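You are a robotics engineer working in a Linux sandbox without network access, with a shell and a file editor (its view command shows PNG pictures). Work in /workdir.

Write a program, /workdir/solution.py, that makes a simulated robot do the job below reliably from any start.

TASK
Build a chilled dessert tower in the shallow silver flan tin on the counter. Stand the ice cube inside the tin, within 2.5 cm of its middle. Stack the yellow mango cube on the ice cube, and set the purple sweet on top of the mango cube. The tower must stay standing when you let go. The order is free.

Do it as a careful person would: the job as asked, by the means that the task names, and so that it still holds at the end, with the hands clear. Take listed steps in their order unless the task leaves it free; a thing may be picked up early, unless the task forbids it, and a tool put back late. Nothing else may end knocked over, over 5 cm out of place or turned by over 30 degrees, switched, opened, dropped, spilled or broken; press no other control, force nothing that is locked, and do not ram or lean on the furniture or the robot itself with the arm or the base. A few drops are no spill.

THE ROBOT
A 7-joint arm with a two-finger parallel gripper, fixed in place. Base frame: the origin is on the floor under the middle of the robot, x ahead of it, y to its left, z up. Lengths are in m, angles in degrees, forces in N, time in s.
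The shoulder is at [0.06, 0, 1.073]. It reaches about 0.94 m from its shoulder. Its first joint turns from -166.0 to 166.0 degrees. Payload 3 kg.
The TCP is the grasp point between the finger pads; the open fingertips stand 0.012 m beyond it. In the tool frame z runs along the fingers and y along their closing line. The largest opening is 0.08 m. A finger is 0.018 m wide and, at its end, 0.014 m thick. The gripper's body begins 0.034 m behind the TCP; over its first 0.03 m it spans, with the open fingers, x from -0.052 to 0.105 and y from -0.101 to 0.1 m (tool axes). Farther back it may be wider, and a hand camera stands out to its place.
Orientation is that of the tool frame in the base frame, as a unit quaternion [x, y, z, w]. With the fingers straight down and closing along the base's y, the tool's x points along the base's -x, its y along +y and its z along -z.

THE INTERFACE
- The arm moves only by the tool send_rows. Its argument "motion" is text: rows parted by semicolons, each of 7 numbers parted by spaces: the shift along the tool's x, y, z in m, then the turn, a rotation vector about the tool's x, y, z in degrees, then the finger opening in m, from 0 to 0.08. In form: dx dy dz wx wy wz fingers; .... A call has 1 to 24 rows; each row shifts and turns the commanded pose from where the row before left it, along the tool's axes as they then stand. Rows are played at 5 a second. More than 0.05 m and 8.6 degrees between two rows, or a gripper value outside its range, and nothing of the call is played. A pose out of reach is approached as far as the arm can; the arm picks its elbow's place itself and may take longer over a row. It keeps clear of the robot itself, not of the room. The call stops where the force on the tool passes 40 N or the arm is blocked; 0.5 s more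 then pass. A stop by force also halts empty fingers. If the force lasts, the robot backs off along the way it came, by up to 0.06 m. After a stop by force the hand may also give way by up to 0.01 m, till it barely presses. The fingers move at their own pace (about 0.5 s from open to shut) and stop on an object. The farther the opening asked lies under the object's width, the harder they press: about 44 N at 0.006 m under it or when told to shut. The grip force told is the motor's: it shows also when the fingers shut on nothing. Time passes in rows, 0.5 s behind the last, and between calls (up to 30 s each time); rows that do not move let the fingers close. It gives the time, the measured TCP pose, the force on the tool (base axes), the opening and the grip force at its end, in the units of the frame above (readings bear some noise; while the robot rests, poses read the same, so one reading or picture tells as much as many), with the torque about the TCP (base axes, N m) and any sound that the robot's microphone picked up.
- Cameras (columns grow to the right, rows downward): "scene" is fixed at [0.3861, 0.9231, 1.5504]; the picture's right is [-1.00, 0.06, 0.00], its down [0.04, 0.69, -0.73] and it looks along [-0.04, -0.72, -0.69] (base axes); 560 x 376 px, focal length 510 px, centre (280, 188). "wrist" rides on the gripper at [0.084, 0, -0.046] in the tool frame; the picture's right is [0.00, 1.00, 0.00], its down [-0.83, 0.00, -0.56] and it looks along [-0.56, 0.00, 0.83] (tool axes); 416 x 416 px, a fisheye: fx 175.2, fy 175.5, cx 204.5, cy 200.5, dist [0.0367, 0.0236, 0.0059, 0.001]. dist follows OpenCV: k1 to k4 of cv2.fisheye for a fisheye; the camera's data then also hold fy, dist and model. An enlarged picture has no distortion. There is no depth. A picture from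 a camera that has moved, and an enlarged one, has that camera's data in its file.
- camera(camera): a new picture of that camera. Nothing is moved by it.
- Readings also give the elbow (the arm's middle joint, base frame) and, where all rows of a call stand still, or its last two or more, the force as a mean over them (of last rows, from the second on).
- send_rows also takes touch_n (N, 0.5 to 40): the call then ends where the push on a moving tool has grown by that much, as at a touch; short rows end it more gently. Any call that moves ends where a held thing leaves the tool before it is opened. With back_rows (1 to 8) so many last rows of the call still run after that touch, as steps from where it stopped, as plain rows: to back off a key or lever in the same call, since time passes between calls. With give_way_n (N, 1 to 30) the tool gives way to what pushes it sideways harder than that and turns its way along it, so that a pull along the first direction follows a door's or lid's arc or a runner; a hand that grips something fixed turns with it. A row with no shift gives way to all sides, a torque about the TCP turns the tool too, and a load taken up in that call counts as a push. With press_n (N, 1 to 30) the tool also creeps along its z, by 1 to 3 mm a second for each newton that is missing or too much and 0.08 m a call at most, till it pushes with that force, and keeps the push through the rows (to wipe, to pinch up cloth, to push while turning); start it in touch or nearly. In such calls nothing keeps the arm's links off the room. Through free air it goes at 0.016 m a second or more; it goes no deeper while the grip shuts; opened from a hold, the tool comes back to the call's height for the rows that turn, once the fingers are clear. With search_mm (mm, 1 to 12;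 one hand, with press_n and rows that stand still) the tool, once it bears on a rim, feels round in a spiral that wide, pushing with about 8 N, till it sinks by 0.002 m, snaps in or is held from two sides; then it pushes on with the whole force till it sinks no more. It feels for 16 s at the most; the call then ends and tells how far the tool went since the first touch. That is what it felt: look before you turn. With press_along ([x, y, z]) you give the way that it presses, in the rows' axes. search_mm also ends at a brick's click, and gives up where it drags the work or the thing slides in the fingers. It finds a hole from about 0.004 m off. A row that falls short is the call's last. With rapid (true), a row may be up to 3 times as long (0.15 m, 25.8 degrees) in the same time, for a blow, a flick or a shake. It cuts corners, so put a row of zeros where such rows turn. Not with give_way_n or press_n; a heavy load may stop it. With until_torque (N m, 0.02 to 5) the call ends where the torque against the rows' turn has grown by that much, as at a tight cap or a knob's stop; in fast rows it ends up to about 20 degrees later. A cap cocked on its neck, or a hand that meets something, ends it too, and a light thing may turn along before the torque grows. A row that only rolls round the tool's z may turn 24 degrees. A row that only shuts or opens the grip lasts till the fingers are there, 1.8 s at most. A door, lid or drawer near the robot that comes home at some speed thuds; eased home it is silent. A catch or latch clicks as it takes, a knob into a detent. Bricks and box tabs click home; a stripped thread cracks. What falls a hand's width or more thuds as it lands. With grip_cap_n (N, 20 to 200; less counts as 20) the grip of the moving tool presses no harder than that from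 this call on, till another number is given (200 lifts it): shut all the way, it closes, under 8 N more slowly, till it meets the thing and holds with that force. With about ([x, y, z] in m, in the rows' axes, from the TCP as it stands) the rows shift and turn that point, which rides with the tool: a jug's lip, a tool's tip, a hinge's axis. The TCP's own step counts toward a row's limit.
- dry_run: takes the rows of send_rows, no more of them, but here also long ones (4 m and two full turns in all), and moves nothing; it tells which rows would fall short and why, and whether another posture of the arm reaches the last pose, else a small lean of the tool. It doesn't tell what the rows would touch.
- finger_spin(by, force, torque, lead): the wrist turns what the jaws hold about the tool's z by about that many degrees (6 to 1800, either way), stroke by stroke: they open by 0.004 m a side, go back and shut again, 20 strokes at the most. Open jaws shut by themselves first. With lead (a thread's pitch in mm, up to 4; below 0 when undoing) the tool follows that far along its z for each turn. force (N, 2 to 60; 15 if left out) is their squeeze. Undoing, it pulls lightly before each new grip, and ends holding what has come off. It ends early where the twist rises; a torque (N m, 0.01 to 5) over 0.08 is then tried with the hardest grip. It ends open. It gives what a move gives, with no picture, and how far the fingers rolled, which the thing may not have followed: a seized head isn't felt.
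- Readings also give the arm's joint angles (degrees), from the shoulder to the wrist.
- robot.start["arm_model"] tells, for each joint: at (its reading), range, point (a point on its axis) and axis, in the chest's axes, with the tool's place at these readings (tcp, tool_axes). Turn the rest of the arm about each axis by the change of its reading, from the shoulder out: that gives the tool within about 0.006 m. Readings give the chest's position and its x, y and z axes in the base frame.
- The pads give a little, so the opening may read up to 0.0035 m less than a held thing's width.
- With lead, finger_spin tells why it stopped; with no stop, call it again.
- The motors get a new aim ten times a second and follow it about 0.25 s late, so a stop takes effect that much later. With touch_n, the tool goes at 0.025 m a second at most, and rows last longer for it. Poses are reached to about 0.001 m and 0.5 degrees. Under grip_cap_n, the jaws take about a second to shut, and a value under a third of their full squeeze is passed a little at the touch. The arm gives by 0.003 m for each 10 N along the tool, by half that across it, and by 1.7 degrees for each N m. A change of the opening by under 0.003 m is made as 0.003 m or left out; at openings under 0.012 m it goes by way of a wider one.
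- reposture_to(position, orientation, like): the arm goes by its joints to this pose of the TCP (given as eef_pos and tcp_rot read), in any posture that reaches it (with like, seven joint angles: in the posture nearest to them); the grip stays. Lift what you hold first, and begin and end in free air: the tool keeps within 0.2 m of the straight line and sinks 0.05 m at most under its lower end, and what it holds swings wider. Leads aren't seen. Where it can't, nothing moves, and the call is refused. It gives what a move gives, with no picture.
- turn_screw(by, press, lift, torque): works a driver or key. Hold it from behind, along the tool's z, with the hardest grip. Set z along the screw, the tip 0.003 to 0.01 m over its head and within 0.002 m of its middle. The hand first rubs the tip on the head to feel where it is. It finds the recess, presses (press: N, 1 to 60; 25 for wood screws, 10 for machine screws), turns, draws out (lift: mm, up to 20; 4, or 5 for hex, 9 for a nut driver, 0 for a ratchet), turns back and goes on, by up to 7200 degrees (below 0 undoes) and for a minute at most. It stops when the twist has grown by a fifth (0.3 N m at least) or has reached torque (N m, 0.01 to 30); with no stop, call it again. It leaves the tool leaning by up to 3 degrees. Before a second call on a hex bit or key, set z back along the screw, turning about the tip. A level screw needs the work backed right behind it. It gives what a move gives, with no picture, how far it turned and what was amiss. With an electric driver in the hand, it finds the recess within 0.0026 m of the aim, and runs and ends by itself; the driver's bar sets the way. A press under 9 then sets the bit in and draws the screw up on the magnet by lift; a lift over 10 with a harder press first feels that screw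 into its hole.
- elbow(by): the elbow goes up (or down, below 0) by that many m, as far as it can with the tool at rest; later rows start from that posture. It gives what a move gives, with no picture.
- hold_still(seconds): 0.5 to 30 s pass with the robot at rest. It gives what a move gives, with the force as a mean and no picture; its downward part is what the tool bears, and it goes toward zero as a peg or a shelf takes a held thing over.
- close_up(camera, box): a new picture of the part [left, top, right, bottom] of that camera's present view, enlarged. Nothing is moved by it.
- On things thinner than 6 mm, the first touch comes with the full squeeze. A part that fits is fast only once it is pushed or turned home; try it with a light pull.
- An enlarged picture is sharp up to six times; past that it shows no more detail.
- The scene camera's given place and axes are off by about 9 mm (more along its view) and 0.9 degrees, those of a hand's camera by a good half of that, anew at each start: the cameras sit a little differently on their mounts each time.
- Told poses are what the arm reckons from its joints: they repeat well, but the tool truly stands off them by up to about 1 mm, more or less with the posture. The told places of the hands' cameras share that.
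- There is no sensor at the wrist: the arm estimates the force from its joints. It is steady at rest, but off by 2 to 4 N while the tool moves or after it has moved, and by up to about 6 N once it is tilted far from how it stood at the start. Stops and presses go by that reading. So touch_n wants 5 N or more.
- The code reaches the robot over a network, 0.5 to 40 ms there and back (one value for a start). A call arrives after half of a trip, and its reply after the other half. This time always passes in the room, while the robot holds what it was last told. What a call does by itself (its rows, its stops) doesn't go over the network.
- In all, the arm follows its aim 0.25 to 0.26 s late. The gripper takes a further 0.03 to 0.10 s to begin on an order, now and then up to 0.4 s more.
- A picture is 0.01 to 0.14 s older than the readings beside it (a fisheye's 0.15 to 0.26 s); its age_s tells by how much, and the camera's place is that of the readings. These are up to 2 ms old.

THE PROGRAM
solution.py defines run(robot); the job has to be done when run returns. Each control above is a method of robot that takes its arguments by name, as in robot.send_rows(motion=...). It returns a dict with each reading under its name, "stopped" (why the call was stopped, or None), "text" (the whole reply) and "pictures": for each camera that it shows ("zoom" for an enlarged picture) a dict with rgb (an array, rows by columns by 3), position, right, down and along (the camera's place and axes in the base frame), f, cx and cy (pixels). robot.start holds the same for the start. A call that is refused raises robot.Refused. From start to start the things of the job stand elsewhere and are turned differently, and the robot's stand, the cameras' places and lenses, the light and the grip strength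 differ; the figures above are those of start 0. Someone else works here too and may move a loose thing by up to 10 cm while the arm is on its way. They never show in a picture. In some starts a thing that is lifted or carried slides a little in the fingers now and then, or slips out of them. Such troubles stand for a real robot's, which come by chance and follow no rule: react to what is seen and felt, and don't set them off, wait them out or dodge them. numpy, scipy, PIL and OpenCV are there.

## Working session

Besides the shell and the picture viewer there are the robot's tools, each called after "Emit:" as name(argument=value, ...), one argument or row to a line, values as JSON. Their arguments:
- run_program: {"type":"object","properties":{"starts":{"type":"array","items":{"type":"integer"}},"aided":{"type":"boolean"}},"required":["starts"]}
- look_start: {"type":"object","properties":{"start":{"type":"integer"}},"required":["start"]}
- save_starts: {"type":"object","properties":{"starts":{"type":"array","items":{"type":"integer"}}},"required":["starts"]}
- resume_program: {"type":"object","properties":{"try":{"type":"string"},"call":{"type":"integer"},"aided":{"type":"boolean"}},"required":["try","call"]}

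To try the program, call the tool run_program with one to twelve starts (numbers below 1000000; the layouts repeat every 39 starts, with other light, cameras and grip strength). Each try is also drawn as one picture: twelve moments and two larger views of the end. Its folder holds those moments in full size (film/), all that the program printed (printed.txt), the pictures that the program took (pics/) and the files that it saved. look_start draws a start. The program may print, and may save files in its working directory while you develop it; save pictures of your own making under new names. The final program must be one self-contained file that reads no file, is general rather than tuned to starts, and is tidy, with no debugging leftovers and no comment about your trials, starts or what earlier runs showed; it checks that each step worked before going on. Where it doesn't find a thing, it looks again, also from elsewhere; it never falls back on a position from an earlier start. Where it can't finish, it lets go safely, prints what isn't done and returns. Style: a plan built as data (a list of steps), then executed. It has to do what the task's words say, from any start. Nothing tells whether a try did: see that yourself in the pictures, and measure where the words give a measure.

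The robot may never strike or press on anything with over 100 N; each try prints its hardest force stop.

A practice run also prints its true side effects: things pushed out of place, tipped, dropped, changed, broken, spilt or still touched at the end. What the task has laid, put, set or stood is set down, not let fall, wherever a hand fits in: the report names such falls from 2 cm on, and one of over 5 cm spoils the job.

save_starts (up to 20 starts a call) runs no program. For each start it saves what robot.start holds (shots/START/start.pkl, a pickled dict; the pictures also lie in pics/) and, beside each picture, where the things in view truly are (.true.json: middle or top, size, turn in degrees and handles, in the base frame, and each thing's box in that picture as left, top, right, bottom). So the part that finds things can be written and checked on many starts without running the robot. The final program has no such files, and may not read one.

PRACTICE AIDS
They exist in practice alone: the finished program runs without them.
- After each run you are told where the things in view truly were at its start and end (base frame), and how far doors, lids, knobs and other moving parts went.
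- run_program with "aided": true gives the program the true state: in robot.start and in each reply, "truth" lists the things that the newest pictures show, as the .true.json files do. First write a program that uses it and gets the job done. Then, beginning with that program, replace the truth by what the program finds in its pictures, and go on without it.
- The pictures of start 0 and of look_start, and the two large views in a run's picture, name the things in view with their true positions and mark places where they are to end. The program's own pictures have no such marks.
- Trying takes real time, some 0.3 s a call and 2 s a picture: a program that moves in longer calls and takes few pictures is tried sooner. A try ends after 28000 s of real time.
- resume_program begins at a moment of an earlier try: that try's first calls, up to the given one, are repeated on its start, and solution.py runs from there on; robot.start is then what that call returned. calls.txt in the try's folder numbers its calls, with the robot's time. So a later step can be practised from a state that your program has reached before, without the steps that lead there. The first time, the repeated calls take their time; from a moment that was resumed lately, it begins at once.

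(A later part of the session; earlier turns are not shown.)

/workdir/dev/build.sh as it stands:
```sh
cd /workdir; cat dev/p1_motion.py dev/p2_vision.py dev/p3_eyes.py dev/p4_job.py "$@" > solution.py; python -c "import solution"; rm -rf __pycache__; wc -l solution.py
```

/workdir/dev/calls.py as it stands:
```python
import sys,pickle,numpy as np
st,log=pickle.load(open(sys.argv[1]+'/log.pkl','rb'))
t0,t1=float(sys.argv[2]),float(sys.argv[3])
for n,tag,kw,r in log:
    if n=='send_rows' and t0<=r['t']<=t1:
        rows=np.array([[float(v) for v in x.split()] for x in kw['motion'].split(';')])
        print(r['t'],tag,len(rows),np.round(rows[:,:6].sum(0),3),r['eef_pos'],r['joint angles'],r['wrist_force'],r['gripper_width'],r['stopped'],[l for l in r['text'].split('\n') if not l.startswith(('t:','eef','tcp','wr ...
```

Emit:
run_program(
  starts=[1036,1037,1038,1039,1040,1041,1042,1043,1044,1045,1046,1047],
)

```text
start 1036: the program ran to its end; ended at 124 s after 96 calls; force stops 0; side effects: none; picture: runs/031_start1036/film.png
truly, at the start (base frame, m): ice cube middle [0.286, 0.392, 0.913], turned -111.0 degrees; llanera top [0.521, 0.483, 0.904], turned -2.0 degrees; frozen mango chunk middle [0.59, 0.141, 0.91], turned 45.0 degrees; milk sweet middle [0.67, 0.322, 0.906], turned 174.0 degrees; calamansi middle [0.609, 0.397, 0.913], turned -135.0 degrees
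truly, at the end (base frame, m): ice cube middle [0.52, 0.483, 0.917], turned 177.0 degrees; llanera top [0.521, 0.483, 0.904], turned -2.0 degrees; frozen mango chunk middle [0.519, 0.483, 0.94], turned 87.0 degrees; milk sweet middle [0.521, 0.484, 0.956], turned 177.0 degrees; flan mould middle [0.521, 0.483, 0.918], turned -2.0 degrees; calamansi middle [0.609, 0.397, 0.913], turned -135.0 degrees
truly, parts that move: middle hob right knob turns from 0 (shut) to 160 (open) degrees: 0 at the start, 0 to 0 on the way, 0 at the end; far hob left knob turns from 0 (shut) to 160 (open) degrees: 0 at the start, 0 to 0 on the way, 0 at the end
Done: the tower stands in the tin.

start 1037: the program ran to its end; ended at 118 s after 100 calls; force stops 0; side effects: none; picture: runs/031_start1037/film.png
truly, at the start (base frame, m): ice cube middle [0.303, 0.51, 0.913], turned 17.0 degrees; llanera top [0.349, 0.341, 0.904], turned -95.0 degrees; frozen mango chunk middle [0.559, 0.184, 0.91], turned -6.0 degrees; milk sweet middle [0.445, 0.399, 0.906], turned 157.0 degrees; flan mould middle [0.349, 0.341, 0.918], turned -95.0 degrees
truly, at the end (base frame, m): ice cube middle [0.352, 0.342, 0.917], turned 86.0 degrees; llanera top [0.349, 0.341, 0.904], turned -95.0 degrees; frozen mango chunk middle [0.35, 0.344, 0.94], turned -4.0 degrees; milk sweet middle [0.351, 0.345, 0.956], turned 175.0 degrees; flan mould middle [0.349, 0.341, 0.918], turned -95.0 degrees; calamansi middle [0.686, 0.545, 0.913], turned -135.0 degrees
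truly, parts that move: middle hob right knob turns from 0 (shut) to 160 (open) degrees: 0 at the start, 0 to 0 on the way, 0 at the end
Done: the tower stands in the tin.

start 1038: the program ran to its end; ended at 124 s after 102 calls; force stops 0; side effects: none; picture: runs/031_start1038/film.png
truly, at the start (base frame, m): ice cube middle [0.43, 0.532, 0.913], turned -88.0 degrees; llanera top [0.569, 0.665, 0.904], turned -52.0 degrees; frozen mango chunk middle [0.758, 0.499, 0.91], turned -14.0 degrees; milk sweet middle [0.467, 0.344, 0.906], turned 125.0 degrees
truly, at the end (base frame, m): ice cube middle [0.569, 0.666, 0.917], turned 37.0 degrees; llanera top [0.569, 0.665, 0.904], turned -52.0 degrees; frozen mango chunk middle [0.569, 0.662, 0.94], turned 38.0 degrees; milk sweet middle [0.57, 0.657, 0.956], turned -143.0 degrees; flan mould middle [0.569, 0.665, 0.918], turned -52.0 degrees; calamansi middle [0.781, 0.569, 0.913], turned -135.0 degrees; middle hob right knob middle [0.19, 0.828, 0.917], turned to 0.0 degrees (shut 0.0, open 160.0)
truly, parts that move: middle hob right knob turns from 0 (shut) to 160 (open) degrees: 0 at the start, 0 to 0 on the way, 0 at the end
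Done: the tower stands in the tin.

start 1039: the program ran to its end; ended at 116 s after 95 calls; force stops 0; side effects: none; picture: runs/031_start1039/film.png
truly, at the start (base frame, m): ice cube middle [0.645, 0.453, 0.913], turned -125.0 degrees; llanera top [0.561, 0.625, 0.904], turned -90.0 degrees; frozen mango chunk middle [0.704, 0.392, 0.91], turned 131.0 degrees; milk sweet middle [0.574, 0.338, 0.906], turned -155.0 degrees
truly, at the end (base frame, m): ice cube middle [0.561, 0.627, 0.917], turned -90.0 degrees; llanera top [0.562, 0.625, 0.904], turned -90.0 degrees; frozen mango chunk middle [0.563, 0.629, 0.94], turned 90.0 degrees; milk sweet middle [0.563, 0.631, 0.956], turned 179.0 degrees; flan mould middle [0.562, 0.625, 0.918], turned -90.0 degrees; calamansi middle [0.701, 0.515, 0.913], turned -135.0 degrees
truly, parts that move: far hob left knob turns from 0 (shut) to 160 (open) degrees: 0 at the start, 0 to 0 on the way, 0 at the end
Done: the tower stands in the tin.

start 1040: the program ran to its end; ended at 114 s after 97 calls; force stops 0; side effects: none; picture: runs/031_start1040/film.png
truly, at the start (base frame, m): ice cube middle [0.605, 0.405, 0.913], turned 17.0 degrees; llanera top [0.472, 0.52, 0.904], turned -59.0 degrees; frozen mango chunk middle [0.706, 0.404, 0.91], turned -144.0 degrees; milk sweet middle [0.467, 0.278, 0.906], turned -144.0 degrees; flan mould middle [0.472, 0.52, 0.918], turned -59.0 degrees; calamansi middle [0.672, 0.53, 0.913], turned -135.0 degrees
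truly, at the end (base frame, m): ice cube middle [0.472, 0.521, 0.917], turned -59.0 degrees; llanera top [0.472, 0.52, 0.904], turned -59.0 degrees; frozen mango chunk middle [0.472, 0.521, 0.94], turned -149.0 degrees; milk sweet middle [0.472, 0.521, 0.956], turned -149.0 degrees; flan mould middle [0.472, 0.52, 0.918], turned -59.0 degrees; calamansi middle [0.672, 0.53, 0.913], turned -135.0 degrees
Done: the tower stands in the tin.

start 1041: the program ran to its end; ended at 116 s after 98 calls; force stops 0; side effects: none; picture: runs/031_start1041/film.png
truly, at the start (base frame, m): ice cube middle [0.267, 0.384, 0.913], turned 177.0 degrees; llanera top [0.484, 0.247, 0.904], turned 40.0 degrees; frozen mango chunk middle [0.701, 0.378, 0.91], turned 56.0 degrees; milk sweet middle [0.53, 0.151, 0.906], turned -113.0 degrees; flan mould middle [0.484, 0.247, 0.918], turned 40.0 degrees; calamansi middle [0.648, 0.426, 0.913], turned -135.0 degrees
truly, at the end (base frame, m): ice cube middle [0.486, 0.246, 0.917], turned -141.0 degrees; llanera top [0.484, 0.247, 0.904], turned 40.0 degrees; frozen mango chunk middle [0.486, 0.247, 0.94], turned 39.0 degrees; milk sweet middle [0.484, 0.248, 0.956], turned -142.0 degrees; flan mould middle [0.484, 0.247, 0.918], turned 40.0 degrees; calamansi middle [0.648, 0.426, 0.913], turned -135.0 degrees
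truly, parts that move: middle hob right knob turns from 0 (shut) to 160 (open) degrees: 0 at the start, 0 to 0 on the way, 0 at the end; far hob left knob turns from 0 (shut) to 160 (open) degrees: 0 at the start, 0 to 0 on the way, 0 at the end
Done: the tower stands in the tin.

start 1042: the program ran to its end; ended at 111 s after 94 calls; force stops 0; side effects: none; picture: runs/031_start1042/film.png
truly, at the start (base frame, m): ice cube middle [0.373, 0.443, 0.913], turned 171.0 degrees; llanera top [0.709, 0.494, 0.904], turned 100.0 degrees; frozen mango chunk middle [0.651, 0.61, 0.91], turned -180.0 degrees; milk sweet middle [0.44, 0.485, 0.906], turned -126.0 degrees; calamansi middle [0.607, 0.539, 0.913], turned -135.0 degrees; flan mould middle [0.709, 0.494, 0.918], turned 100.0 degrees
truly, at the end (base frame, m): ice cube middle [0.71, 0.494, 0.917], turned -172.0 degrees; llanera top [0.709, 0.494, 0.904], turned 100.0 degrees; frozen mango chunk middle [0.71, 0.494, 0.94], turned -172.0 degrees; milk sweet middle [0.711, 0.493, 0.956], turned -172.0 degrees; flan mould middle [0.709, 0.494, 0.918], turned 100.0 degrees; calamansi middle [0.607, 0.539, 0.913], turned -135.0 degrees
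truly, parts that move: middle hob right knob turns from 0 (shut) to 160 (open) degrees: 0 at the start, 0 to 0 on the way, 0 at the end
Done: the tower stands in the tin.

start 1043: the program ran to its end; ended at 115 s after 98 calls; force stops 0; side effects: none; picture: runs/031_start1043/film.png
truly, at the start (base frame, m): ice cube middle [0.023, 0.566, 0.913], turned -66.0 degrees; llanera top [0.132, 0.602, 0.904], turned 170.0 degrees; frozen mango chunk middle [0.303, 0.733, 0.91], turned -169.0 degrees; milk sweet middle [0.248, 0.648, 0.906], turned -176.0 degrees; flan mould middle [0.132, 0.602, 0.918], turned 170.0 degrees
truly, at the end (base frame, m): ice cube middle [0.132, 0.604, 0.917], turned -10.0 degrees; llanera top [0.132, 0.602, 0.904], turned 170.0 degrees; frozen mango chunk middle [0.131, 0.607, 0.94], turned -99.0 degrees; milk sweet middle [0.133, 0.608, 0.956], turned 171.0 degrees; flan mould middle [0.132, 0.602, 0.918], turned 170.0 degrees; calamansi middle [0.198, 0.76, 0.913], turned -90.0 degrees
truly, parts that move: far hob left knob turns from 0 (shut) to 160 (open) degrees: 0 at the start, 0 to 0 on the way, 0 at the end
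Done: the tower stands in the tin.

start 1044: the program ran to its end; ended at 124 s after 103 calls; force stops 0; side effects: none; picture: runs/031_start1044/film.png
truly, at the start (base frame, m): ice cube middle [0.355, 0.45, 0.913], turned -13.0 degrees; llanera top [0.408, 0.216, 0.904], turned -101.0 degrees; frozen mango chunk middle [0.489, 0.368, 0.91], turned -27.0 degrees; milk sweet middle [0.67, 0.312, 0.906], turned 138.0 degrees; flan mould middle [0.408, 0.216, 0.918], turned -101.0 degrees; calamansi middle [0.612, 0.4, 0.913], turned -135.0 degrees
truly, at the end (base frame, m): ice cube middle [0.409, 0.214, 0.917], turned -11.0 degrees; llanera top [0.408, 0.216, 0.904], turned -100.0 degrees; frozen mango chunk middle [0.409, 0.214, 0.94], turned -10.0 degrees; milk sweet middle [0.409, 0.213, 0.956], turned 170.0 degrees; flan mould middle [0.408, 0.216, 0.918], turned -100.0 degrees; calamansi middle [0.612, 0.4, 0.913], turned -135.0 degrees
truly, parts that move: middle hob right knob turns from 0 (shut) to 160 (open) degrees: 0 at the start, 0 to 0 on the way, 0 at the end
Done: the tower stands in the tin.

start 1045: the program ran to its end; ended at 146 s after 115 calls; force stops 0; side effects: none; picture: runs/031_start1045/film.png
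truly, at the start (base frame, m): ice cube middle [0.487, 0.411, 0.913], turned 20.0 degrees; llanera top [0.369, 0.447, 0.904], turned -41.0 degrees; frozen mango chunk middle [0.788, 0.447, 0.91], turned -171.0 degrees; milk sweet middle [0.679, 0.308, 0.906], turned 105.0 degrees; flan mould middle [0.369, 0.447, 0.918], turned -41.0 degrees
truly, at the end (base frame, m): ice cube middle [0.37, 0.448, 0.917], turned 49.0 degrees; llanera top [0.369, 0.447, 0.904], turned -41.0 degrees; frozen mango chunk middle [0.367, 0.45, 0.94], turned -131.0 degrees; milk sweet middle [0.366, 0.45, 0.956], turned 139.0 degrees; flan mould middle [0.369, 0.447, 0.918], turned -41.0 degrees; calamansi middle [0.6, 0.617, 0.913], turned -135.0 degrees
truly, parts that move: far hob left knob turns from 0 (shut) to 160 (open) degrees: 0 at the start, 0 to 0 on the way, 0 at the end; far hob right knob turns from 0 (shut) to 160 (open) degrees: 0 at the start, 0 to 0 on the way, 0 at the end
Done: the tower stands in the tin.

start 1046: the program ran to its end; ended at 123 s after 97 calls; force stops 0; side effects: none; picture: runs/031_start1046/film.png
truly, at the start (base frame, m): ice cube middle [0.011, 0.475, 0.913], turned 134.0 degrees; llanera top [-0.003, 0.765, 0.904], turned 1.0 degrees; frozen mango chunk middle [0.253, 0.78, 0.91], turned -4.0 degrees; milk sweet middle [0.046, 0.554, 0.906], turned -165.0 degrees
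truly, at the end (base frame, m): ice cube middle [-0.004, 0.766, 0.917], turned 91.0 degrees; llanera top [-0.003, 0.765, 0.904], turned 1.0 degrees; frozen mango chunk middle [-0.005, 0.767, 0.94], turned 1.0 degrees; milk sweet middle [-0.006, 0.769, 0.956], turned -180.0 degrees; flan mould middle [-0.003, 0.765, 0.918], turned 1.0 degrees; calamansi middle [0.117, 0.81, 0.913], turned -90.0 degrees; middle hob right knob middle [-0.401, 0.67, 0.917], turned to 0.0 degrees (shut 0.0, open 160.0)
truly, parts that move: middle hob right knob turns from 0 (shut) to 160 (open) degrees: 0 at the start, 0 to 0 on the way, 0 at the end
Done: the tower stands in the tin.

start 1047: the program ran to its end; ended at 120 s after 102 calls; force stops 0; side effects: none; picture: runs/031_start1047/film.png
truly, at the start (base frame, m): ice cube middle [0.31, 0.393, 0.913], turned -38.0 degrees; llanera top [0.416, 0.491, 0.904], turned -3.0 degrees; frozen mango chunk middle [0.708, 0.491, 0.91], turned 34.0 degrees; milk sweet middle [0.551, 0.261, 0.906], turned 26.0 degrees; flan mould middle [0.416, 0.491, 0.918], turned -3.0 degrees; calamansi middle [0.516, 0.559, 0.913], turned -135.0 degrees
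truly, at the end (base frame, m): ice cube middle [0.415, 0.49, 0.917], turned -93.0 degrees; llanera top [0.416, 0.491, 0.904], turned -3.0 degrees; frozen mango chunk middle [0.415, 0.491, 0.94], turned -4.0 degrees; milk sweet middle [0.414, 0.494, 0.956], turned -3.0 degrees; flan mould middle [0.416, 0.491, 0.918], turned -3.0 degrees; calamansi middle [0.516, 0.559, 0.913], turned -135.0 degrees
truly, parts that move: middle hob right knob turns from 0 (shut) to 160 (open) degrees: 0 at the start, 0 to 0 on the way, 0 at the end
Done: the tower stands in the tin.
```

```bash
cd /workdir; cp solution.py dev/final_v1.py; md5sum solution.py
```

```text
67055599a5f63bec2f1c6ea3cb9e53c0  solution.py
```

```bash
cd /workdir; ls runs/031_start1038 runs/031_start1038/pics | head -20; head -c 2500 runs/031_start1038/calls.txt; echo; grep -n "0 0 0 0 0 0 0.0000" runs/031_start1038/calls.txt | cut -c1-400
```

```text
runs/031_start1038:
calls.txt
film
film.png
pics
printed.txt
solution.py

runs/031_start1038/pics:
000_scene.json
000_scene.png
000_wrist.json
000_wrist.png
002_scene.json
002_scene.png
005_wrist.json
005_wrist.png
006_zoom.json
006_zoom.png
007_zoom.json
1 2.1 s reposture_to
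2 2.1 s camera
3 11.3 s send_rows
4 11.3 s camera
5 12.2 s close_up
6 12.6 s close_up
7 14.4 s close_up
8 15.3 s close_up
9 15.8 s close_up
10 16.3 s close_up
11 20.0 s send_rows
12 20.9 s send_rows
13 20.9 s camera
14 22.0 s close_up
15 22.3 s close_up
16 22.7 s close_up
17 22.9 s close_up
18 23.4 s close_up
19 27.5 s send_rows
20 27.5 s camera
21 27.5 s close_up
22 27.8 s close_up
23 28.3 s close_up
24 28.6 s close_up
25 28.8 s close_up
26 32.2 s send_rows
27 33.2 s send_rows
28 33.2 s camera
29 33.2 s close_up
30 34.5 s send_rows
31 34.5 s camera
32 34.5 s close_up
33 35.7 s send_rows
34 38.2 s send_rows
35 39.3 s send_rows
36 44.6 s send_rows
37 45.3 s send_rows
38 46.2 s send_rows
39 46.2 s camera
40 48.0 s send_rows
41 50.3 s send_rows
42 54.2 s send_rows
43 55.1 s send_rows
44 57.2 s send_rows
45 58.3 s send_rows
46 58.3 s camera
47 58.3 s close_up
48 61.9 s send_rows
49 62.8 s send_rows
50 62.8 s camera
51 62.9 s close_up
52 64.2 s send_rows
53 65.1 s send_rows
54 65.2 s camera
55 65.3 s close_up
56 66.3 s send_rows
57 67.2 s send_rows
58 69.6 s send_rows
59 70.7 s send_rows
60 75.2 s send_rows
61 76.1 s send_rows
62 76.1 s camera
63 76.4 s close_up
64 78.1 s send_rows
65 79.0 s send_rows
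66 79.9 s send_rows
67 84.4 s send_rows
68 85.3 s send_rows
69 87.6 s send_rows
70 88.5 s send_rows
71 89.8 s send_rows
72 89.8 s camera
73 89.8 s close_up
74 93.9 s send_rows
75 94.8 s send_rows
76 94.8 s camera
77 94.9 s close_up
78 96.8 s send_rows
79 97.7 s send_rows
80 97.7 s camera
81 97.7 s close_up
82 98.9 s send_rows
83 100.8 s send_rows
84 101.9 s send_rows
85 106.6 s send_rows
86 107.5 s send_rows
87 107.5 s camera
88 107.8 s close_up
89 109.6 s send_rows
90 113.8 s send_rows
91 114.9 s send_rows
92 117.0 s send_rows
93 117.9 s send_rows
94 119.2 s send_rows
95 119.2 s camera
96 119.2 s close_up
97 120.9 s send_rows
98 123.4 s hold_still
99 123.4 s camera
100 123.4 s close_up
101 123.7 s camera
102 123.7 s close_up
```

View /workdir/runs/031_start1038/film.png

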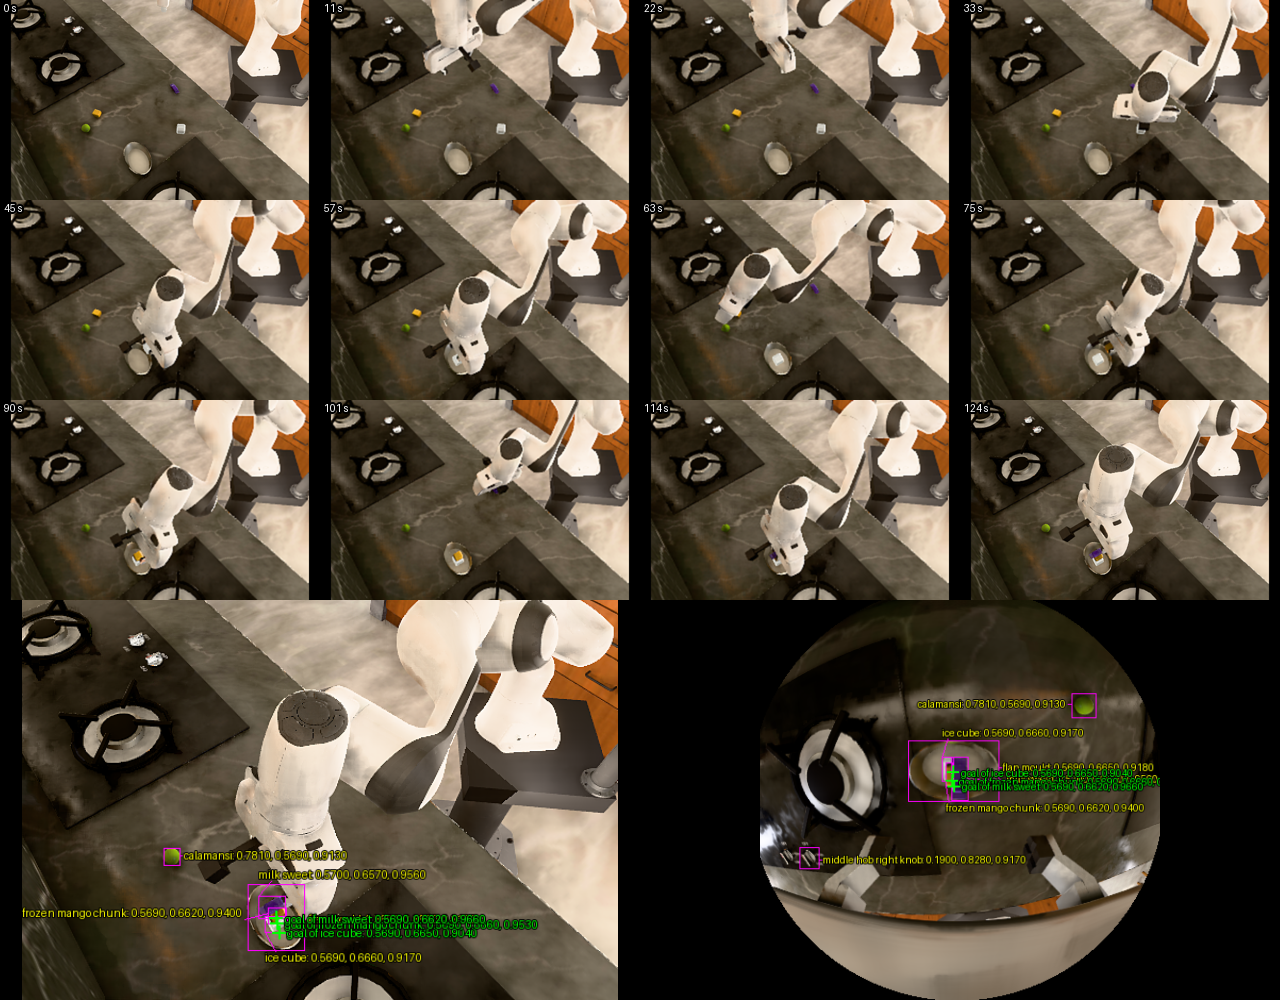

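```bash
cd /workdir; sh dev/build.sh dev/p9_debug.py
```

```text
1303 solution.py
```

Emit:
run_program(
  starts=[1038,1026,1045],
  aided=true,
)

```text
start 1038: the program ran to its end; ended at 122 s after 99 calls; force stops 0; side effects: none; picture: runs/032_start1038/film.png
truly, at the start (base frame, m): ice cube middle [0.43, 0.532, 0.913], turned -88.0 degrees; llanera top [0.569, 0.665, 0.904], turned -52.0 degrees; frozen mango chunk middle [0.758, 0.499, 0.91], turned -14.0 degrees; milk sweet middle [0.467, 0.344, 0.906], turned 125.0 degrees
truly, at the end (base frame, m): ice cube middle [0.57, 0.666, 0.917], turned 37.0 degrees; llanera top [0.569, 0.666, 0.904], turned -52.0 degrees; frozen mango chunk middle [0.569, 0.666, 0.94], turned 37.0 degrees; milk sweet middle [0.57, 0.662, 0.956], turned -143.0 degrees; flan mould middle [0.569, 0.666, 0.918], turned -52.0 degrees; calamansi middle [0.781, 0.569, 0.913], turned -135.0 degrees; middle hob right knob middle [0.19, 0.828, 0.917], turned to 0.0 degrees (shut 0.0, open 160.0)
truly, parts that move: middle hob right knob turns from 0 (shut) to 160 (open) degrees: 0 at the start, 0 to 0 on the way, 0 at the end
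Done: the tower stands in the tin.
t 121.2 calls 99

start 1026: the program ran to its end; ended at 138 s after 108 calls; force stops 0; side effects: none; picture: runs/032_start1026/film.png
truly, at the start (base frame, m): ice cube middle [0.633, 0.489, 0.913], turned -102.0 degrees; llanera top [0.593, 0.634, 0.904], turned -148.0 degrees; frozen mango chunk middle [0.774, 0.414, 0.91], turned -151.0 degrees; milk sweet middle [0.445, 0.262, 0.906], turned 43.0 degrees; middle hob right knob middle [0.119, 0.828, 0.917], turned to 0.0 degrees (shut 0.0, open 160.0)
truly, at the end (base frame, m): ice cube middle [0.589, 0.632, 0.917], turned 22.0 degrees; frozen mango chunk middle [0.591, 0.634, 0.94], turned -159.0 degrees; milk sweet middle [0.592, 0.635, 0.956], turned 21.0 degrees; flan mould middle [0.593, 0.634, 0.918], turned -148.0 degrees; calamansi middle [0.699, 0.557, 0.913], turned -135.0 degrees
truly, parts that move: middle hob right knob turns from 0 (shut) to 160 (open) degrees: 0 at the start, 0 to 0 on the way, 0 at the end
Done: the tower stands in the tin.
t 137.9 calls 108

start 1045: the program ran to its end; ended at 141 s after 115 calls; force stops 0; side effects: none; picture: runs/032_start1045/film.png
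truly, at the start (base frame, m): ice cube middle [0.487, 0.411, 0.913], turned 20.0 degrees; llanera top [0.369, 0.447, 0.904], turned -41.0 degrees; frozen mango chunk middle [0.788, 0.447, 0.91], turned -171.0 degrees; milk sweet middle [0.679, 0.308, 0.906], turned 105.0 degrees; flan mould middle [0.369, 0.447, 0.918], turned -41.0 degrees
truly, at the end (base frame, m): ice cube middle [0.365, 0.45, 0.917], turned 49.0 degrees; llanera top [0.369, 0.447, 0.904], turned -41.0 degrees; frozen mango chunk middle [0.364, 0.45, 0.94], turned -131.0 degrees; milk sweet middle [0.363, 0.451, 0.956], turned 139.0 degrees; flan mould middle [0.369, 0.447, 0.918], turned -41.0 degrees; calamansi middle [0.6, 0.617, 0.913], turned -135.0 degrees
truly, parts that move: far hob left knob turns from 0 (shut) to 160 (open) degrees: 0 at the start, 0 to 0 on the way, 0 at the end; far hob right knob turns from 0 (shut) to 160 (open) degrees: 0 at the start, 0 to 0 on the way, 0 at the end
Done: the tower stands in the tin.
t 140.1 calls 115
```

```bash
cd /workdir; for s in 1038 1026 1045; do echo == $s; grep -v "rej" runs/032_start$s/dbg.txt | cut -c1-170 | grep -v "measure [a-z]* \[" ; done
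```

```text
== 1038
   0.0 #0 get_ready 
   2.1 #1 survey 
   2.1 #2   hints {'ice': [0.43, 0.51], 'mango': [0.77, 0.47], 'sweet': [0.47, 0.32]}
  10.0 #5    measure FAILED tin [940.3 277.  918. ] yaw 22 s0.30 ERR [ 371.3 -388.     0. ]
  10.0 #9   look ['ice', 'lime', 'mango', 'sweet'] [-0.   0.8 -3.9] [-0.06  0.18  0.12]
  18.1 #17   look ['ice', 'lime', 'mango', 'sweet', 'tin'] [-1.9  6.3  0.4] [-0.47  0.09  0.09]
  25.4 #25   look ['ice', 'lime', 'mango', 'sweet', 'tin'] [-2.5  6.4  1.2] [-0.41  0.14  0.18]
  25.4 #25 approach ice tin
  30.8 #29   look ['ice'] [-2.4  6.4  1.3] [-0.41  0.1   0.22] ice [429.4 531.2 913. ] yaw 2 s0.85 ERR [-0.6 -0.8  0. ]
  33.0 #33   look ['ice'] [-2.4  6.2  1.4] [-0.43  0.1   0.25] ice [429.5 531.6 913. ] yaw 1 s0.89 ERR [-0.5 -0.4  0. ]
  33.0 #33   grasp [429. 532. 923.] rel -144 lean 14 0.03 0.041999999999999996
  33.0 #33 take 
  36.7 #35   feel False [ 0.  -0.1 -0.6] [0.8, -0.9, 1.6]
  37.8 #36   width 0.0293 lead 0.0 off [ 0.1  0.  -0.5]
  37.8 #36 bring tin
  44.0 #39   look ['tin'] [-2.2  6.4  1.1] [-0.42  0.06  0.25] tin [569.  663.8 918. ] yaw 127 s0.47 ERR [ 0.  -1.2  0. ]
  44.0 #39 set_down 
  49.1 #42   feel False [0.1 0.  0.1] [0.8, -0.1, 1.3]
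  53.8 #43   feel True [0.4 1.3 9.1] [0.8, -0.7, 2.2]
  57.9 #48   look ['ice'] [-2.2  6.4  1.2] [-0.42  0.06  0.25] ice [569.3 663.5 917. ] yaw 127 s0.84 ERR [-0.7 -1.5  0. ]
  57.9 #48 approach mango ice
  62.5 #52   look ['mango'] [-2.2  6.2  1.4] [-0.44  0.1   0.19] mango [756.9 498.3 910. ] yaw 166 s0.66 ERR [-1.1 -0.7  0. ]
  65.0 #56   look ['mango'] [-2.2  6.1  1.5] [-0.46  0.11  0.17] mango [757.1 498.3 910. ] yaw 166 s0.68 ERR [-0.9 -0.7  0. ]
  65.0 #56   grasp [757. 498. 919.] rel -49 lean 30 0.024 0.036000000000000004
  65.0 #56 take 
  68.5 #58   feel False [0.4 0.7 0.2] [0.5, -0.4, 1.7]
  69.6 #59   width 0.0224 lead -0.3 off [0.5 0.8 0.1]
  69.6 #59 bring ice
  74.2 #62   look ['ice'] [-2.2  6.1  1.5] [-0.46  0.11  0.17] ice [569.3 663.7 917. ] yaw 127 s0.78 ERR [-0.7 -1.3  0. ]
  74.2 #62 set_down 
  77.2 #64   feel False [-0.7  0.7  0.7] [0.4, -1.0, 1.1]
  81.8 #65   feel True [-1.1  2.   9. ] [-1.1, 0.5, 1.8]
  87.2 #71   look ['mango'] [-2.2  6.1  1.4] [-0.46  0.11  0.17] mango [568.7 664.  940. ] yaw 37 s0.70 ERR [-0.3 -2.   0. ]
  87.2 #71 approach sweet mango
  92.4 #75   look ['sweet'] [-2.2  6.1  1.4] [-0.46  0.1   0.17] sweet [465.9 342.6 906.5] yaw 125 s0.62 ERR [-1.1 -1.4  0.5]
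  94.3 #78   look ['sweet'] [-2.2  6.1  1.4] [-0.46  0.1   0.17] sweet [466.  342.4 906.5] yaw 125 s0.61 ERR [-1.  -1.6  0.5]
  94.3 #78   grasp [466. 342. 916.] rel -96 lean 14 0.02 0.032
  94.3 #78 take 
  97.4 #80   feel False [-0.2 -0.5 -0.1] [0.7, -0.5, 1.5]
  98.5 #81   width 0.0194 lead -0.3 off [-0.2 -0.5 -0.1]
  98.5 #81 bring mango
 104.3 #85   look ['mango'] [-2.2  6.2  1.4] [-0.45  0.1   0.17] mango [568.9 664.2 940. ] yaw 37 s0.75 ERR [-0.1 -1.8  0. ]
 104.3 #85 set_down 
 111.4 #87   feel True [0.2 0.6 8.5] [0.6, -2.2, 1.6]
 117.0 #93   look ['sweet'] [-2.2  6.2  1.3] [-0.45  0.09  0.17] sweet [569.5 659.9 956.5] yaw 37 s0.63 ERR [-0.5 -2.1  0.5]
 117.0 #93 inspect 
 121.2 #97   look ['tin'] [-2.2  6.1  1.3] [-0.47  0.1   0.17] tin [568.9 664.3 918. ] yaw 128 s0.57 ERR [-0.1 -1.7  0. ]
 121.2 #99   look ['sweet'] [-2.2  6.1  1.3] [-0.48  0.11  0.17] sweet [570.  660.6 956.5] yaw 37 s0.61 ERR [-0.  -1.4  0.5]
== 1026
   0.0 #0 get_ready 
   1.2 #1 survey 
   1.2 #2   hints {'ice': [0.63, 0.5], 'mango': [0.78, 0.42], 'sweet': [0.45, 0.26]}
  10.1 #6    measure FAILED tin [492.2 110.9 918. ] yaw 136 s0.26 ERR [-100.7 -523.1    0. ]
  10.1 #7    measure FAILED tin [862.  324.3 918. ] yaw 36 s0.25 ERR [ 269.  -309.7    0. ]
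  10.1 #8    measure FAILED tin [421.1 184.4 918. ] yaw 137 s0.24 ERR [-171.9 -449.6    0. ]
  10.1 #12   look ['ice', 'lime', 'mango', 'sweet'] [ 0.  -0.8  3.9] [ 0.11 -0.09 -0.06]
  18.1 #19   look ['ice', 'lime', 'mango', 'sweet', 'tin'] [-1.4 -0.1  5.6] [ 0.5  -0.44 -0.19]
  25.2 #27   look ['ice', 'lime', 'mango', 'sweet', 'tin'] [-1.3 -0.3  6.4] [ 0.49 -0.48 -0.08]
  25.2 #27 approach ice tin
  29.8 #30   look ['ice'] [-1.5 -0.6  7. ] [ 0.47 -0.38 -0.24] ice [632.  489.6 913. ] yaw 78 s0.86 ERR [-1.   0.6  0. ]
  31.7 #33   look ['ice'] [-1.6 -0.8  7.3] [ 0.45 -0.34 -0.26] ice [631.8 489.3 913. ] yaw 78 s0.85 ERR [-1.2  0.3  0. ]
  31.7 #33   grasp [632. 489. 928.] rel -53 lean 19 0.03 0.041999999999999996
  31.7 #33 take 
  35.2 #35   feel False [ 0.2  0.6 -0.4] [-0.8, 0.1, 1.0]
  36.3 #36   width 0.0296 lead 0.1 off [ 0.   0.7 -0.3]
  36.3 #36 bring tin
  46.3 #40   look ['tin'] [-1.7 -0.6  7.3] [ 0.48 -0.28 -0.37] tin [591.7 634.1 918. ] yaw 32 s0.50 ERR [-1.3  0.1  0. ]
  46.3 #40 set_down 
  50.5 #42   feel False [ 0.1  0.1 -0.3] [1.4, -1.4, 2.1]
  55.0 #43   feel True [0.4 0.5 8.9] [-0.8, -0.8, 2.1]
  59.5 #48   look ['ice'] [-1.7 -0.6  7.2] [ 0.48 -0.28 -0.37] ice [588.5 632.3 917. ] yaw 21 s0.87 ERR [-0.5  0.3  0. ]
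  59.5 #48 approach mango ice
  70.3 #53   look ['mango'] [-1.6 -0.8  7.3] [ 0.45 -0.34 -0.3 ] mango [772.7 414.7 910. ] yaw 29 s0.65 ERR [-1.3  0.7  0. ]
  73.7 #57   look ['mango'] [-1.5 -0.9  7.3] [ 0.44 -0.35 -0.29] mango [772.8 414.9 910. ] yaw 28 s0.58 ERR [-1.2  0.9  0. ]
  73.7 #57   grasp [773. 415. 918.] rel -2 lean 14 0.024 0.036000000000000004
  73.7 #57 take 
  78.0 #60   feel True [0.  0.2 2.1] [0.2, -0.2, 2.4]
  81.9 #64   feel False [-0.8  0.  -0.3] [0.8, -0.6, 1.2]
  83.0 #65   width 0.0224 lead -0.3 off [ 0.2  0.3 -0.3]
  83.0 #65 bring ice
  88.9 #69   look ['ice'] [-1.4 -0.8  7.3] [ 0.45 -0.36 -0.29] ice [588.6 632.5 917. ] yaw 21 s0.87 ERR [-0.4  0.5  0. ]
  88.9 #69 set_down 
  92.1 #71   feel False [ 0.3  0.5 -0.6] [1.5, -0.7, 1.8]
  96.8 #72   feel True [1.3 0.7 9. ] [-1.0, -0.5, 2.5]
 101.3 #77   look ['mango'] [-1.4 -0.8  7.3] [ 0.45 -0.37 -0.29] mango [590.2 634.1 940. ] yaw 21 s0.76 ERR [-0.8  0.1  0. ]
 101.3 #77 approach sweet mango
 106.8 #81   look ['sweet'] [-1.3 -0.8  7.2] [ 0.45 -0.41 -0.26] sweet [444.  263.  906.5] yaw 43 s0.66 ERR [-1.   1.   0.5]
 109.2 #85   look ['sweet'] [-1.3 -0.9  7.2] [ 0.43 -0.4  -0.26] sweet [444.  262.7 906.5] yaw 43 s0.63 ERR [-1.   0.7  0.5]
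 109.2 #85   grasp [444. 263. 916.] rel 9 lean 14 0.02 0.032
 109.2 #85 take 
 112.5 #87   feel False [-0.1 -0.  -0.5] [0.8, 1.0, 2.0]
 113.7 #88   width 0.0194 lead 0.2 off [ 0.1 -0.4 -0.6]
 113.7 #88 bring mango
 120.6 #93   look ['mango'] [-1.3 -0.9  7.1] [ 0.44 -0.4  -0.26] mango [590.5 633.9 940. ] yaw 21 s0.76 ERR [-0.5 -0.1  0. ]
 120.6 #93 set_down 
 128.3 #96   feel True [1.  0.3 8.7] [0.7, -0.4, 2.5]
 133.7 #102   look ['sweet'] [-1.3 -0.9  7.1] [ 0.44 -0.4  -0.26] sweet [590.7 635.1 956.5] yaw 21 s0.63 ERR [-1.3  0.1  0.5]
 133.7 #102 inspect 
 137.9 #106   look ['tin'] [-1.2 -1.   7.1] [ 0.41 -0.42 -0.24] tin [592.9 635.  918. ] yaw 33 s0.52 ERR [-0.1  1.   0. ]
 137.9 #108   look ['sweet'] [-1.2 -1.   7.1] [ 0.41 -0.42 -0.24] sweet [590.7 635.1 956.5] yaw 21 s0.63 ERR [-1.3  0.1  0.5]
== 1045
   0.0 #0 get_ready 
   2.1 #1 survey 
   2.1 #2   hints {'ice': [0.48, 0.41], 'mango': [0.78, 0.45], 'sweet': [0.67, 0.31]}
  11.2 #6    measure FAILED tin [775.6  90.3 918. ] yaw 37 s0.28 ERR [ 406.6 -356.7    0. ]
  11.2 #7    measure FAILED tin [427.4 233.8 918. ] yaw 73 s0.26 ERR [  58.4 -213.2    0. ]
  11.2 #11   look ['ice', 'lime', 'mango', 'sweet'] [-0.   1.2 -8.4] [0.05 0.01 0.01]
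  18.8 #14    measure FAILED tin [897.2 285.6 918. ] yaw 168 s0.29 ERR [ 528.2 -161.4    0. ]
  18.8 #15    measure FAILED tin [439.7 488.3 918. ] yaw 169 s0.24 ERR [70.7 41.3  0. ]
  18.8 #19   look ['ice', 'lime', 'mango', 'sweet'] [-2.8  3.7 -7.4] [ 0.15 -0.09 -0.02]
  26.4 #27   look ['ice', 'lime', 'mango', 'sweet', 'tin'] [-2.5  3.5 -7.2] [ 0.11 -0.14 -0.13]
  26.4 #28   hints {}
  37.2 #33   look ['tin'] [-3.   3.6 -8. ] [ 0.09 -0.17  0.15] tin [369.  447.6 918. ] yaw 139 s0.57 ERR [0.  0.6 0. ]
  37.2 #33 approach ice tin
  40.2 #36   look ['ice'] [-2.7  3.2 -7.4] [ 0.06 -0.18  0.09] ice [488.  410.8 913. ] yaw 20 s0.90 ERR [ 1.  -0.2  0. ]
  42.5 #39   look ['ice'] [-2.7  3.3 -7.4] [ 0.07 -0.17  0.09] ice [487.7 410.8 913. ] yaw 20 s0.92 ERR [ 0.7 -0.2  0. ]
  44.4 #42   look ['ice'] [-2.8  3.4 -7.2] [ 0.1  -0.15  0.08] ice [487.7 410.7 913. ] yaw 20 s0.88 ERR [ 0.7 -0.3  0. ]
  44.4 #42   grasp [488. 411. 921.] rel -203 lean 0 0.03 0.041999999999999996
  44.4 #42 take 
  48.4 #44   feel False [-0.7 -1.4 -0.6] [-0.3, 1.8, -1.9]
  49.5 #45   width 0.0292 lead -1.0 off [-0.6 -1.3 -0.4]
  49.5 #45 bring tin
  53.5 #48   look ['tin'] [-2.9  3.7 -7.1] [ 0.14 -0.12  0.05] tin [369.  446.7 918. ] yaw 139 s0.51 ERR [-0.  -0.3  0. ]
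  53.5 #48 set_down 
  57.6 #50   feel False [-0.4 -0.6 -0.3] [0.6, 1.1, -2.2]
  60.9 #51   feel True [ 0.1 -0.6  9. ] [-0.1, 0.4, 1.9]
  66.3 #57   look ['ice'] [-2.9  3.7 -7.1] [ 0.15 -0.12  0.05] ice [366.4 449.2 917. ] yaw 50 s0.69 ERR [0.4 0.2 0. ]
  66.3 #57 approach mango ice
  72.9 #61   look ['mango'] [-3.   3.6 -6.8] [ 0.17 -0.09  0.03] mango [787.7 446.9 910. ] yaw 9 s0.77 ERR [-0.3 -0.1  0. ]
  75.3 #65   look ['mango'] [-3.   3.5 -6.6] [ 0.16 -0.08  0.03] mango [787.6 446.8 910. ] yaw 9 s0.77 ERR [-0.4 -0.2  0. ]
  75.3 #65   grasp [788. 447. 918.] rel -23 lean 19 0.024 0.036000000000000004
  75.3 #65 take 
  78.8 #67   feel False [-0.5  0.2 -0.4] [-0.3, -2.2, -0.3]
  80.0 #68   width 0.0226 lead 0.6 off [-0.6  0.2 -0.5]
  80.0 #68 bring ice
  88.0 #73   look ['ice'] [-2.5  3.4 -6.9] [ 0.12 -0.18  0.05] ice [365.5 449.3 917. ] yaw 49 s0.69 ERR [-0.5  0.3  0. ]
  88.0 #73 set_down 
  92.2 #76   feel False [-0.6 -0.6 -0.4] [0.1, -2.2, -0.5]
  96.3 #77   feel True [-0.8 -0.3  8.6] [-1.1, 0.2, -0.2]
 101.2 #82   look ['mango'] [-2.5  3.3 -6.9] [ 0.11 -0.19  0.05] mango [364.5 449.8 940. ] yaw 49 s0.79 ERR [ 0.5 -0.2  0. ]
 101.2 #82 approach sweet mango
 105.4 #85    measure FAILED sweet [669.8 297.2 906.5] yaw 151 s0.47 ERR [ -9.2 -10.8   0.5]
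 105.4 #86   look ['sweet'] [-2.4  3.3 -7. ] [ 0.1  -0.2   0.05] sweet [679.1 308.1 906.5] yaw 105 s0.57 ERR [0.1 0.1 0.5]
 109.5 #89   look ['sweet'] [-2.4  3.4 -7.1] [ 0.1  -0.21  0.05] sweet [678.9 307.4 906.5] yaw 105 s0.61 ERR [-0.1 -0.6  0.5]
 112.2 #93   look ['sweet'] [-2.3  3.3 -7.2] [ 0.09 -0.23  0.05] sweet [679.  307.3 906.5] yaw 105 s0.53 ERR [ 0.  -0.7  0.5]
 112.2 #93   grasp [679. 307. 914.] rel -102 lean 0 0.02 0.032
 112.2 #93 take 
 115.7 #95   feel False [-0.4  0.3 -0.6] [-1.0, 0.1, 0.4]
 116.9 #96   width 0.0192 lead 0.4 off [-0.3  0.3 -0.5]
 116.9 #96 bring mango
 124.1 #101   look ['mango'] [-2.3  3.3 -7.3] [ 0.09 -0.23  0.05] mango [364.5 449.7 940. ] yaw 49 s0.77 ERR [ 0.5 -0.3  0. ]
 124.1 #101 set_down 
 130.1 #103   feel True [-0.2  0.5 11.5] [-1.5, 1.6, 1.0]
 135.8 #109   look ['sweet'] [-2.3  3.3 -7.3] [ 0.08 -0.23  0.05] sweet [363.7 450.9 956.5] yaw 139 s0.64 ERR [ 0.7 -0.1  0.5]
 135.8 #109 inspect 
 140.1 #113   look ['tin'] [-2.4  3.4 -7.2] [ 0.09 -0.21  0.05] tin [370.1 446.9 918. ] yaw 139 s0.57 ERR [ 1.1 -0.1  0. ]
 140.1 #115   look ['sweet'] [-2.4  3.4 -7.3] [ 0.08 -0.22  0.05] sweet [363.9 450.7 956.5] yaw 139 s0.68 ERR [ 0.9 -0.3  0.5]
```

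```bash
cd /workdir; cat > dev/t_off.py <<'E'
import sys,pickle,glob,numpy as np
from scipy.spatial.transform import Rotation as R
NM={'ice':'ice cube','mango':'frozen mango chunk','sweet':'milk sweet'}
for d in sys.argv[1:]:
    try: st,log=pickle.load(open(d+'/log.pkl','rb'))
    except Exception: continue
    if 'truth' not in st: continue
    out=[];name=None;pose=None
    def loc(r,c):
        A=R.from_quat(r['tcp_rot']).as_matrix(); y=A[:,1]; a=np.cross([0,0,1.],y); v=(np.array(c)-r['eef_pos'])*1000
        return np.round([v@a,v@y,v[2]],1)
    last=None;held=None;rel=None
    for n,tag,kw,r in log:
        if tag.startswith('approach'): name=tag.split()[1]
        if n=='send_rows':
            if tag.startswith('set_down') and 'touch_n' in kw: rel=r
            last=r
        if name and r.get('pictures'):
            T={t['name']:t for t in r.get('truth',[])}
            t=T.get(NM[name])
            if t and tag.startswith('bring'): held=loc(last,t['centre'])
            if t and tag.startswith('set_down') and rel: out.append(f"{name[0]} held {held} placed {loc(rel,t['centre'])}"); rel=None; held=None
    print(d[5:],' | '.join(out))
E
python dev/t_off.py runs/032* runs/019* runs/020* runs/017* runs/016* 2>&1 | cut -c1-220
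```

```text
032_start1026 i held [  0.1   0.2 -14.7] placed [  0.8  -0.4 -14.9] | m held [ 0.7 -0.2 -8.1] placed [ 1.  -0.4 -7.5] | s held [ 0.5  0.5 -8.6] placed [ 1.  -0.6 -8.9]
032_start1038 i held [ 0.7  0.2 -9.1] placed [ 0.4  0.4 -9.4] | m held [ 0.6  0.5 -8.9] placed [ 0.5  0.2 -9. ] | s held [-0.9 -0.  -9.5] placed [-1.2  2.7 -9.2]
032_start1045 i held [-0.8  0.6 -8.1] placed [-1.2  4.2 -7.6] | m held [ 0.8 -0.7 -7.7] placed [ 0.9 -1.1 -7.4] | s held [-0.8  0.2 -8.7] placed [ -1.1   0.3 -10. ]
020_start1 
020_start10 i held [ 0.   0.3 -8.4] placed [ 0.   4.3 -8. ] | m held [ 4.1  0.3 -5.7] placed [ 3.7  0.3 -6.1]
020_start12 i held [  1.3  -0.1 -10. ] placed [ 1.9  0.7 -9.9]
020_start13 i held [ 0.8  0.2 -6.7] placed [ 0.6 -0.1 -7.4] | m held [ 1.2  0.3 -6. ] placed [ 0.6  0.3 -6.4] | s held [-0.5 -0.2 -6.6] placed [-0.  -0.3 -6.9]
020_start2 i held [ 0.1 -0.2 -7.4] placed [ 0.3  0.1 -7.8] | m held [ 0.  -0.1 -5.7] placed [ 0.  -0.3 -5.7] | m held [ 0.5  0.4 -5.3] placed [-0.3 -0.2 -5.4] | s held [ 1.  -0.3 -7.5] placed [ 1.1  0.1 -8. ]
020_start20 i held [ 0.5 -0.1 -8.5] placed [ 0.8 -0.5 -8.3] | m held [ 0.2 -0.8 -1.8] placed [ 0.5 -0.6 -1.9] | s held [ 0.3 -0.8 -9.3] placed [ 0.1  0.3 -9.9]
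020_start28 i held [ 0.8 -0.1 -8.7] placed [ 0.6  2.9 -8.5] | m held [  1.2   0.3 -13.1] placed [  1.1  -0.3 -13.9] | s held [ 1.1  0.4 -8.4] placed [ 0.6  0.1 -8.5]
020_start3 i held [ 1.  -0.1 -7.4] placed [ 0.5 -2.9 -7.5] | m held [-0.3 -0.3 -5.7] placed [-0.  -0.6 -5.7] | s held [-1.   0.4 -6.9] placed [-0.9  0.1 -7.4]
020_start4 m held [-0.5  0.  -4.9] placed [-1.3 -0.4 -5.2] | s held [-0.9  0.3 -7.3] placed [-0.7  0.2 -7.3]
020_start5 i held [ 0.1 -0.2 -9.7] placed [ 0.3 -0.1 -9.9] | m held [ 1.4  0.1 -7.6] placed [ 1.6  0.  -7.1]
020_start6 m held [ 1.5  0.1 -7.8] placed [ 1.3  0.3 -7.4]
020_start8 i held [ 2.2 -0.3 -9.2] placed [ 2.1  0.7 -9.6] | m held [-0.1 -0.1 -8.7] placed [ 0.4  0.5 -8.5]
```

```bash
cd /workdir; python dev/calls.py runs/032_start1045 57 67 | cut -c1-330; echo; python dev/calls.py runs/032_start1038 105 118 | cut -c1-330; sed -i 's/if t and tag.startswith(.set_down.) and rel: out.append(f"{name\[0\]} held {held} placed {loc(rel,t\[.centre.\])}")/if t and tag.startswith("set_down") and rel: out.append(f"{name[0]} {loc(rel,t[chr(99)+chr(101)+chr(110)+chr(116)+chr(114)+chr(101)])[1]}")/' dev/t_off.py; python dev/t_off.py runs/0[0-2]* | grep "[0-9] [ims] " | cut -c1-120 | tail -110 | column -c 200
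```

```text
57.6 set_down  8 [ 0.     0.     0.032  0.048 -0.032  0.364] [0.3679, 0.4453, 0.9373] [41.6, 9.7, 13.8, 128.0, -3.4, 42.7, 8.5] [0.6, 1.1, -2.2] 0.0292 None []
60.9 set_down  22 [ 0.    -0.     0.022 -0.    -0.     0.   ] [0.3684, 0.4453, 0.9246] [41.6, 11.1, 13.7, 128.3, -3.9, 41.1, 8.8] [-0.1, 0.4, 1.9] 0.0292 stopped in row 14: the force on the tool changed by as much as was asked; the commanded pose now lies on the row's line, as far along as the tool got []
62.0 set_down  2 [0. 0. 0. 0. 0. 0.] [0.3678, 0.4444, 0.9244] [41.6, 10.8, 13.7, 128.9, -3.9, 40.3, 8.8] [-0.7, 0.8, -0.5] 0.0374 None ['mean force: [-0.54, 0.61, 0.25]']
64.2 set_down  8 [ 0.001 -0.    -0.07   0.048 -0.465 -0.   ] [0.3672, 0.4436, 0.9948] [41.0, 3.6, 14.5, 126.3, -1.6, 49.6, 7.3] [-0.2, 0.2, -2.4] 0.0374 None []
65.1 set_down  2 [-0.001  0.     0.    -0.182  0.313  0.001] [0.3677, 0.4445, 0.9946] [41.0, 3.8, 14.5, 126.1, -1.6, 49.6, 7.4] [-0.4, -0.4, -3.0] 0.0374 None []
66.3 set_down  2 [0. 0. 0. 0. 0. 0.] [0.3678, 0.4446, 0.9945] [41.0, 4.0, 14.5, 125.7, -1.7, 50.3, 7.4] [-0.1, 0.6, -2.2] 0.0795 None ['mean force: [-0.18, 0.17, -2.35]']

106.5 set_down  5 [ 0.044  0.     0.012 -0.197 -0.061 -0.006] [0.5688, 0.6639, 0.9789] [39.8, 60.2, 29.6, 46.7, -32.5, 65.1, -153.3] [-0.1, -1.9, 0.5] 0.0194 None []
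111.4 set_down  23 [-0.005 -0.     0.022  0.014 -0.362  0.056] [0.5693, 0.6649, 0.9652] [40.2, 61.7, 29.3, 45.9, -32.6, 64.8, -153.4] [0.6, -2.2, 1.6] 0.0194 stopped in row 22: the force on the tool changed by as much as was asked; the commanded pose now lies on the row's line, as far along as the tool got []
112.5 set_down  2 [0. 0. 0. 0. 0. 0.] [0.5693, 0.6647, 0.9642] [40.2, 61.7, 29.3, 46.0, -32.6, 64.6, -153.4] [0.9, -1.0, 0.4] 0.0274 None ['mean force: [0.75, -1.43, 0.58]']
114.8 set_down  9 [ 0.015  0.001 -0.067  0.022  0.     0.005] [0.5689, 0.6627, 1.0337] [42.8, 61.1, 29.4, 35.9, -31.1, 74.0, -156.3] [1.3, -0.1, 0.1] 0.0274 None []
115.7 set_down  2 [ 0.    -0.001 -0.001  0.022  0.     0.005] [0.5678, 0.6635, 1.0337] [43.0, 61.2, 29.4, 35.7, -31.1, 74.1, -156.2] [1.8, 0.0, 0.4] 0.0274 None []
117.0 set_down  2 [0. 0. 0. 0. 0. 0.] [0.5678, 0.6635, 1.0337] [43.0, 61.2, 29.4, 35.7, -31.1, 74.1, -156.2] [1.7, 0.0, 0.5] 0.0802 None ['mean force: [1.87, -0.03, 0.42]']bash: column: command not found
```

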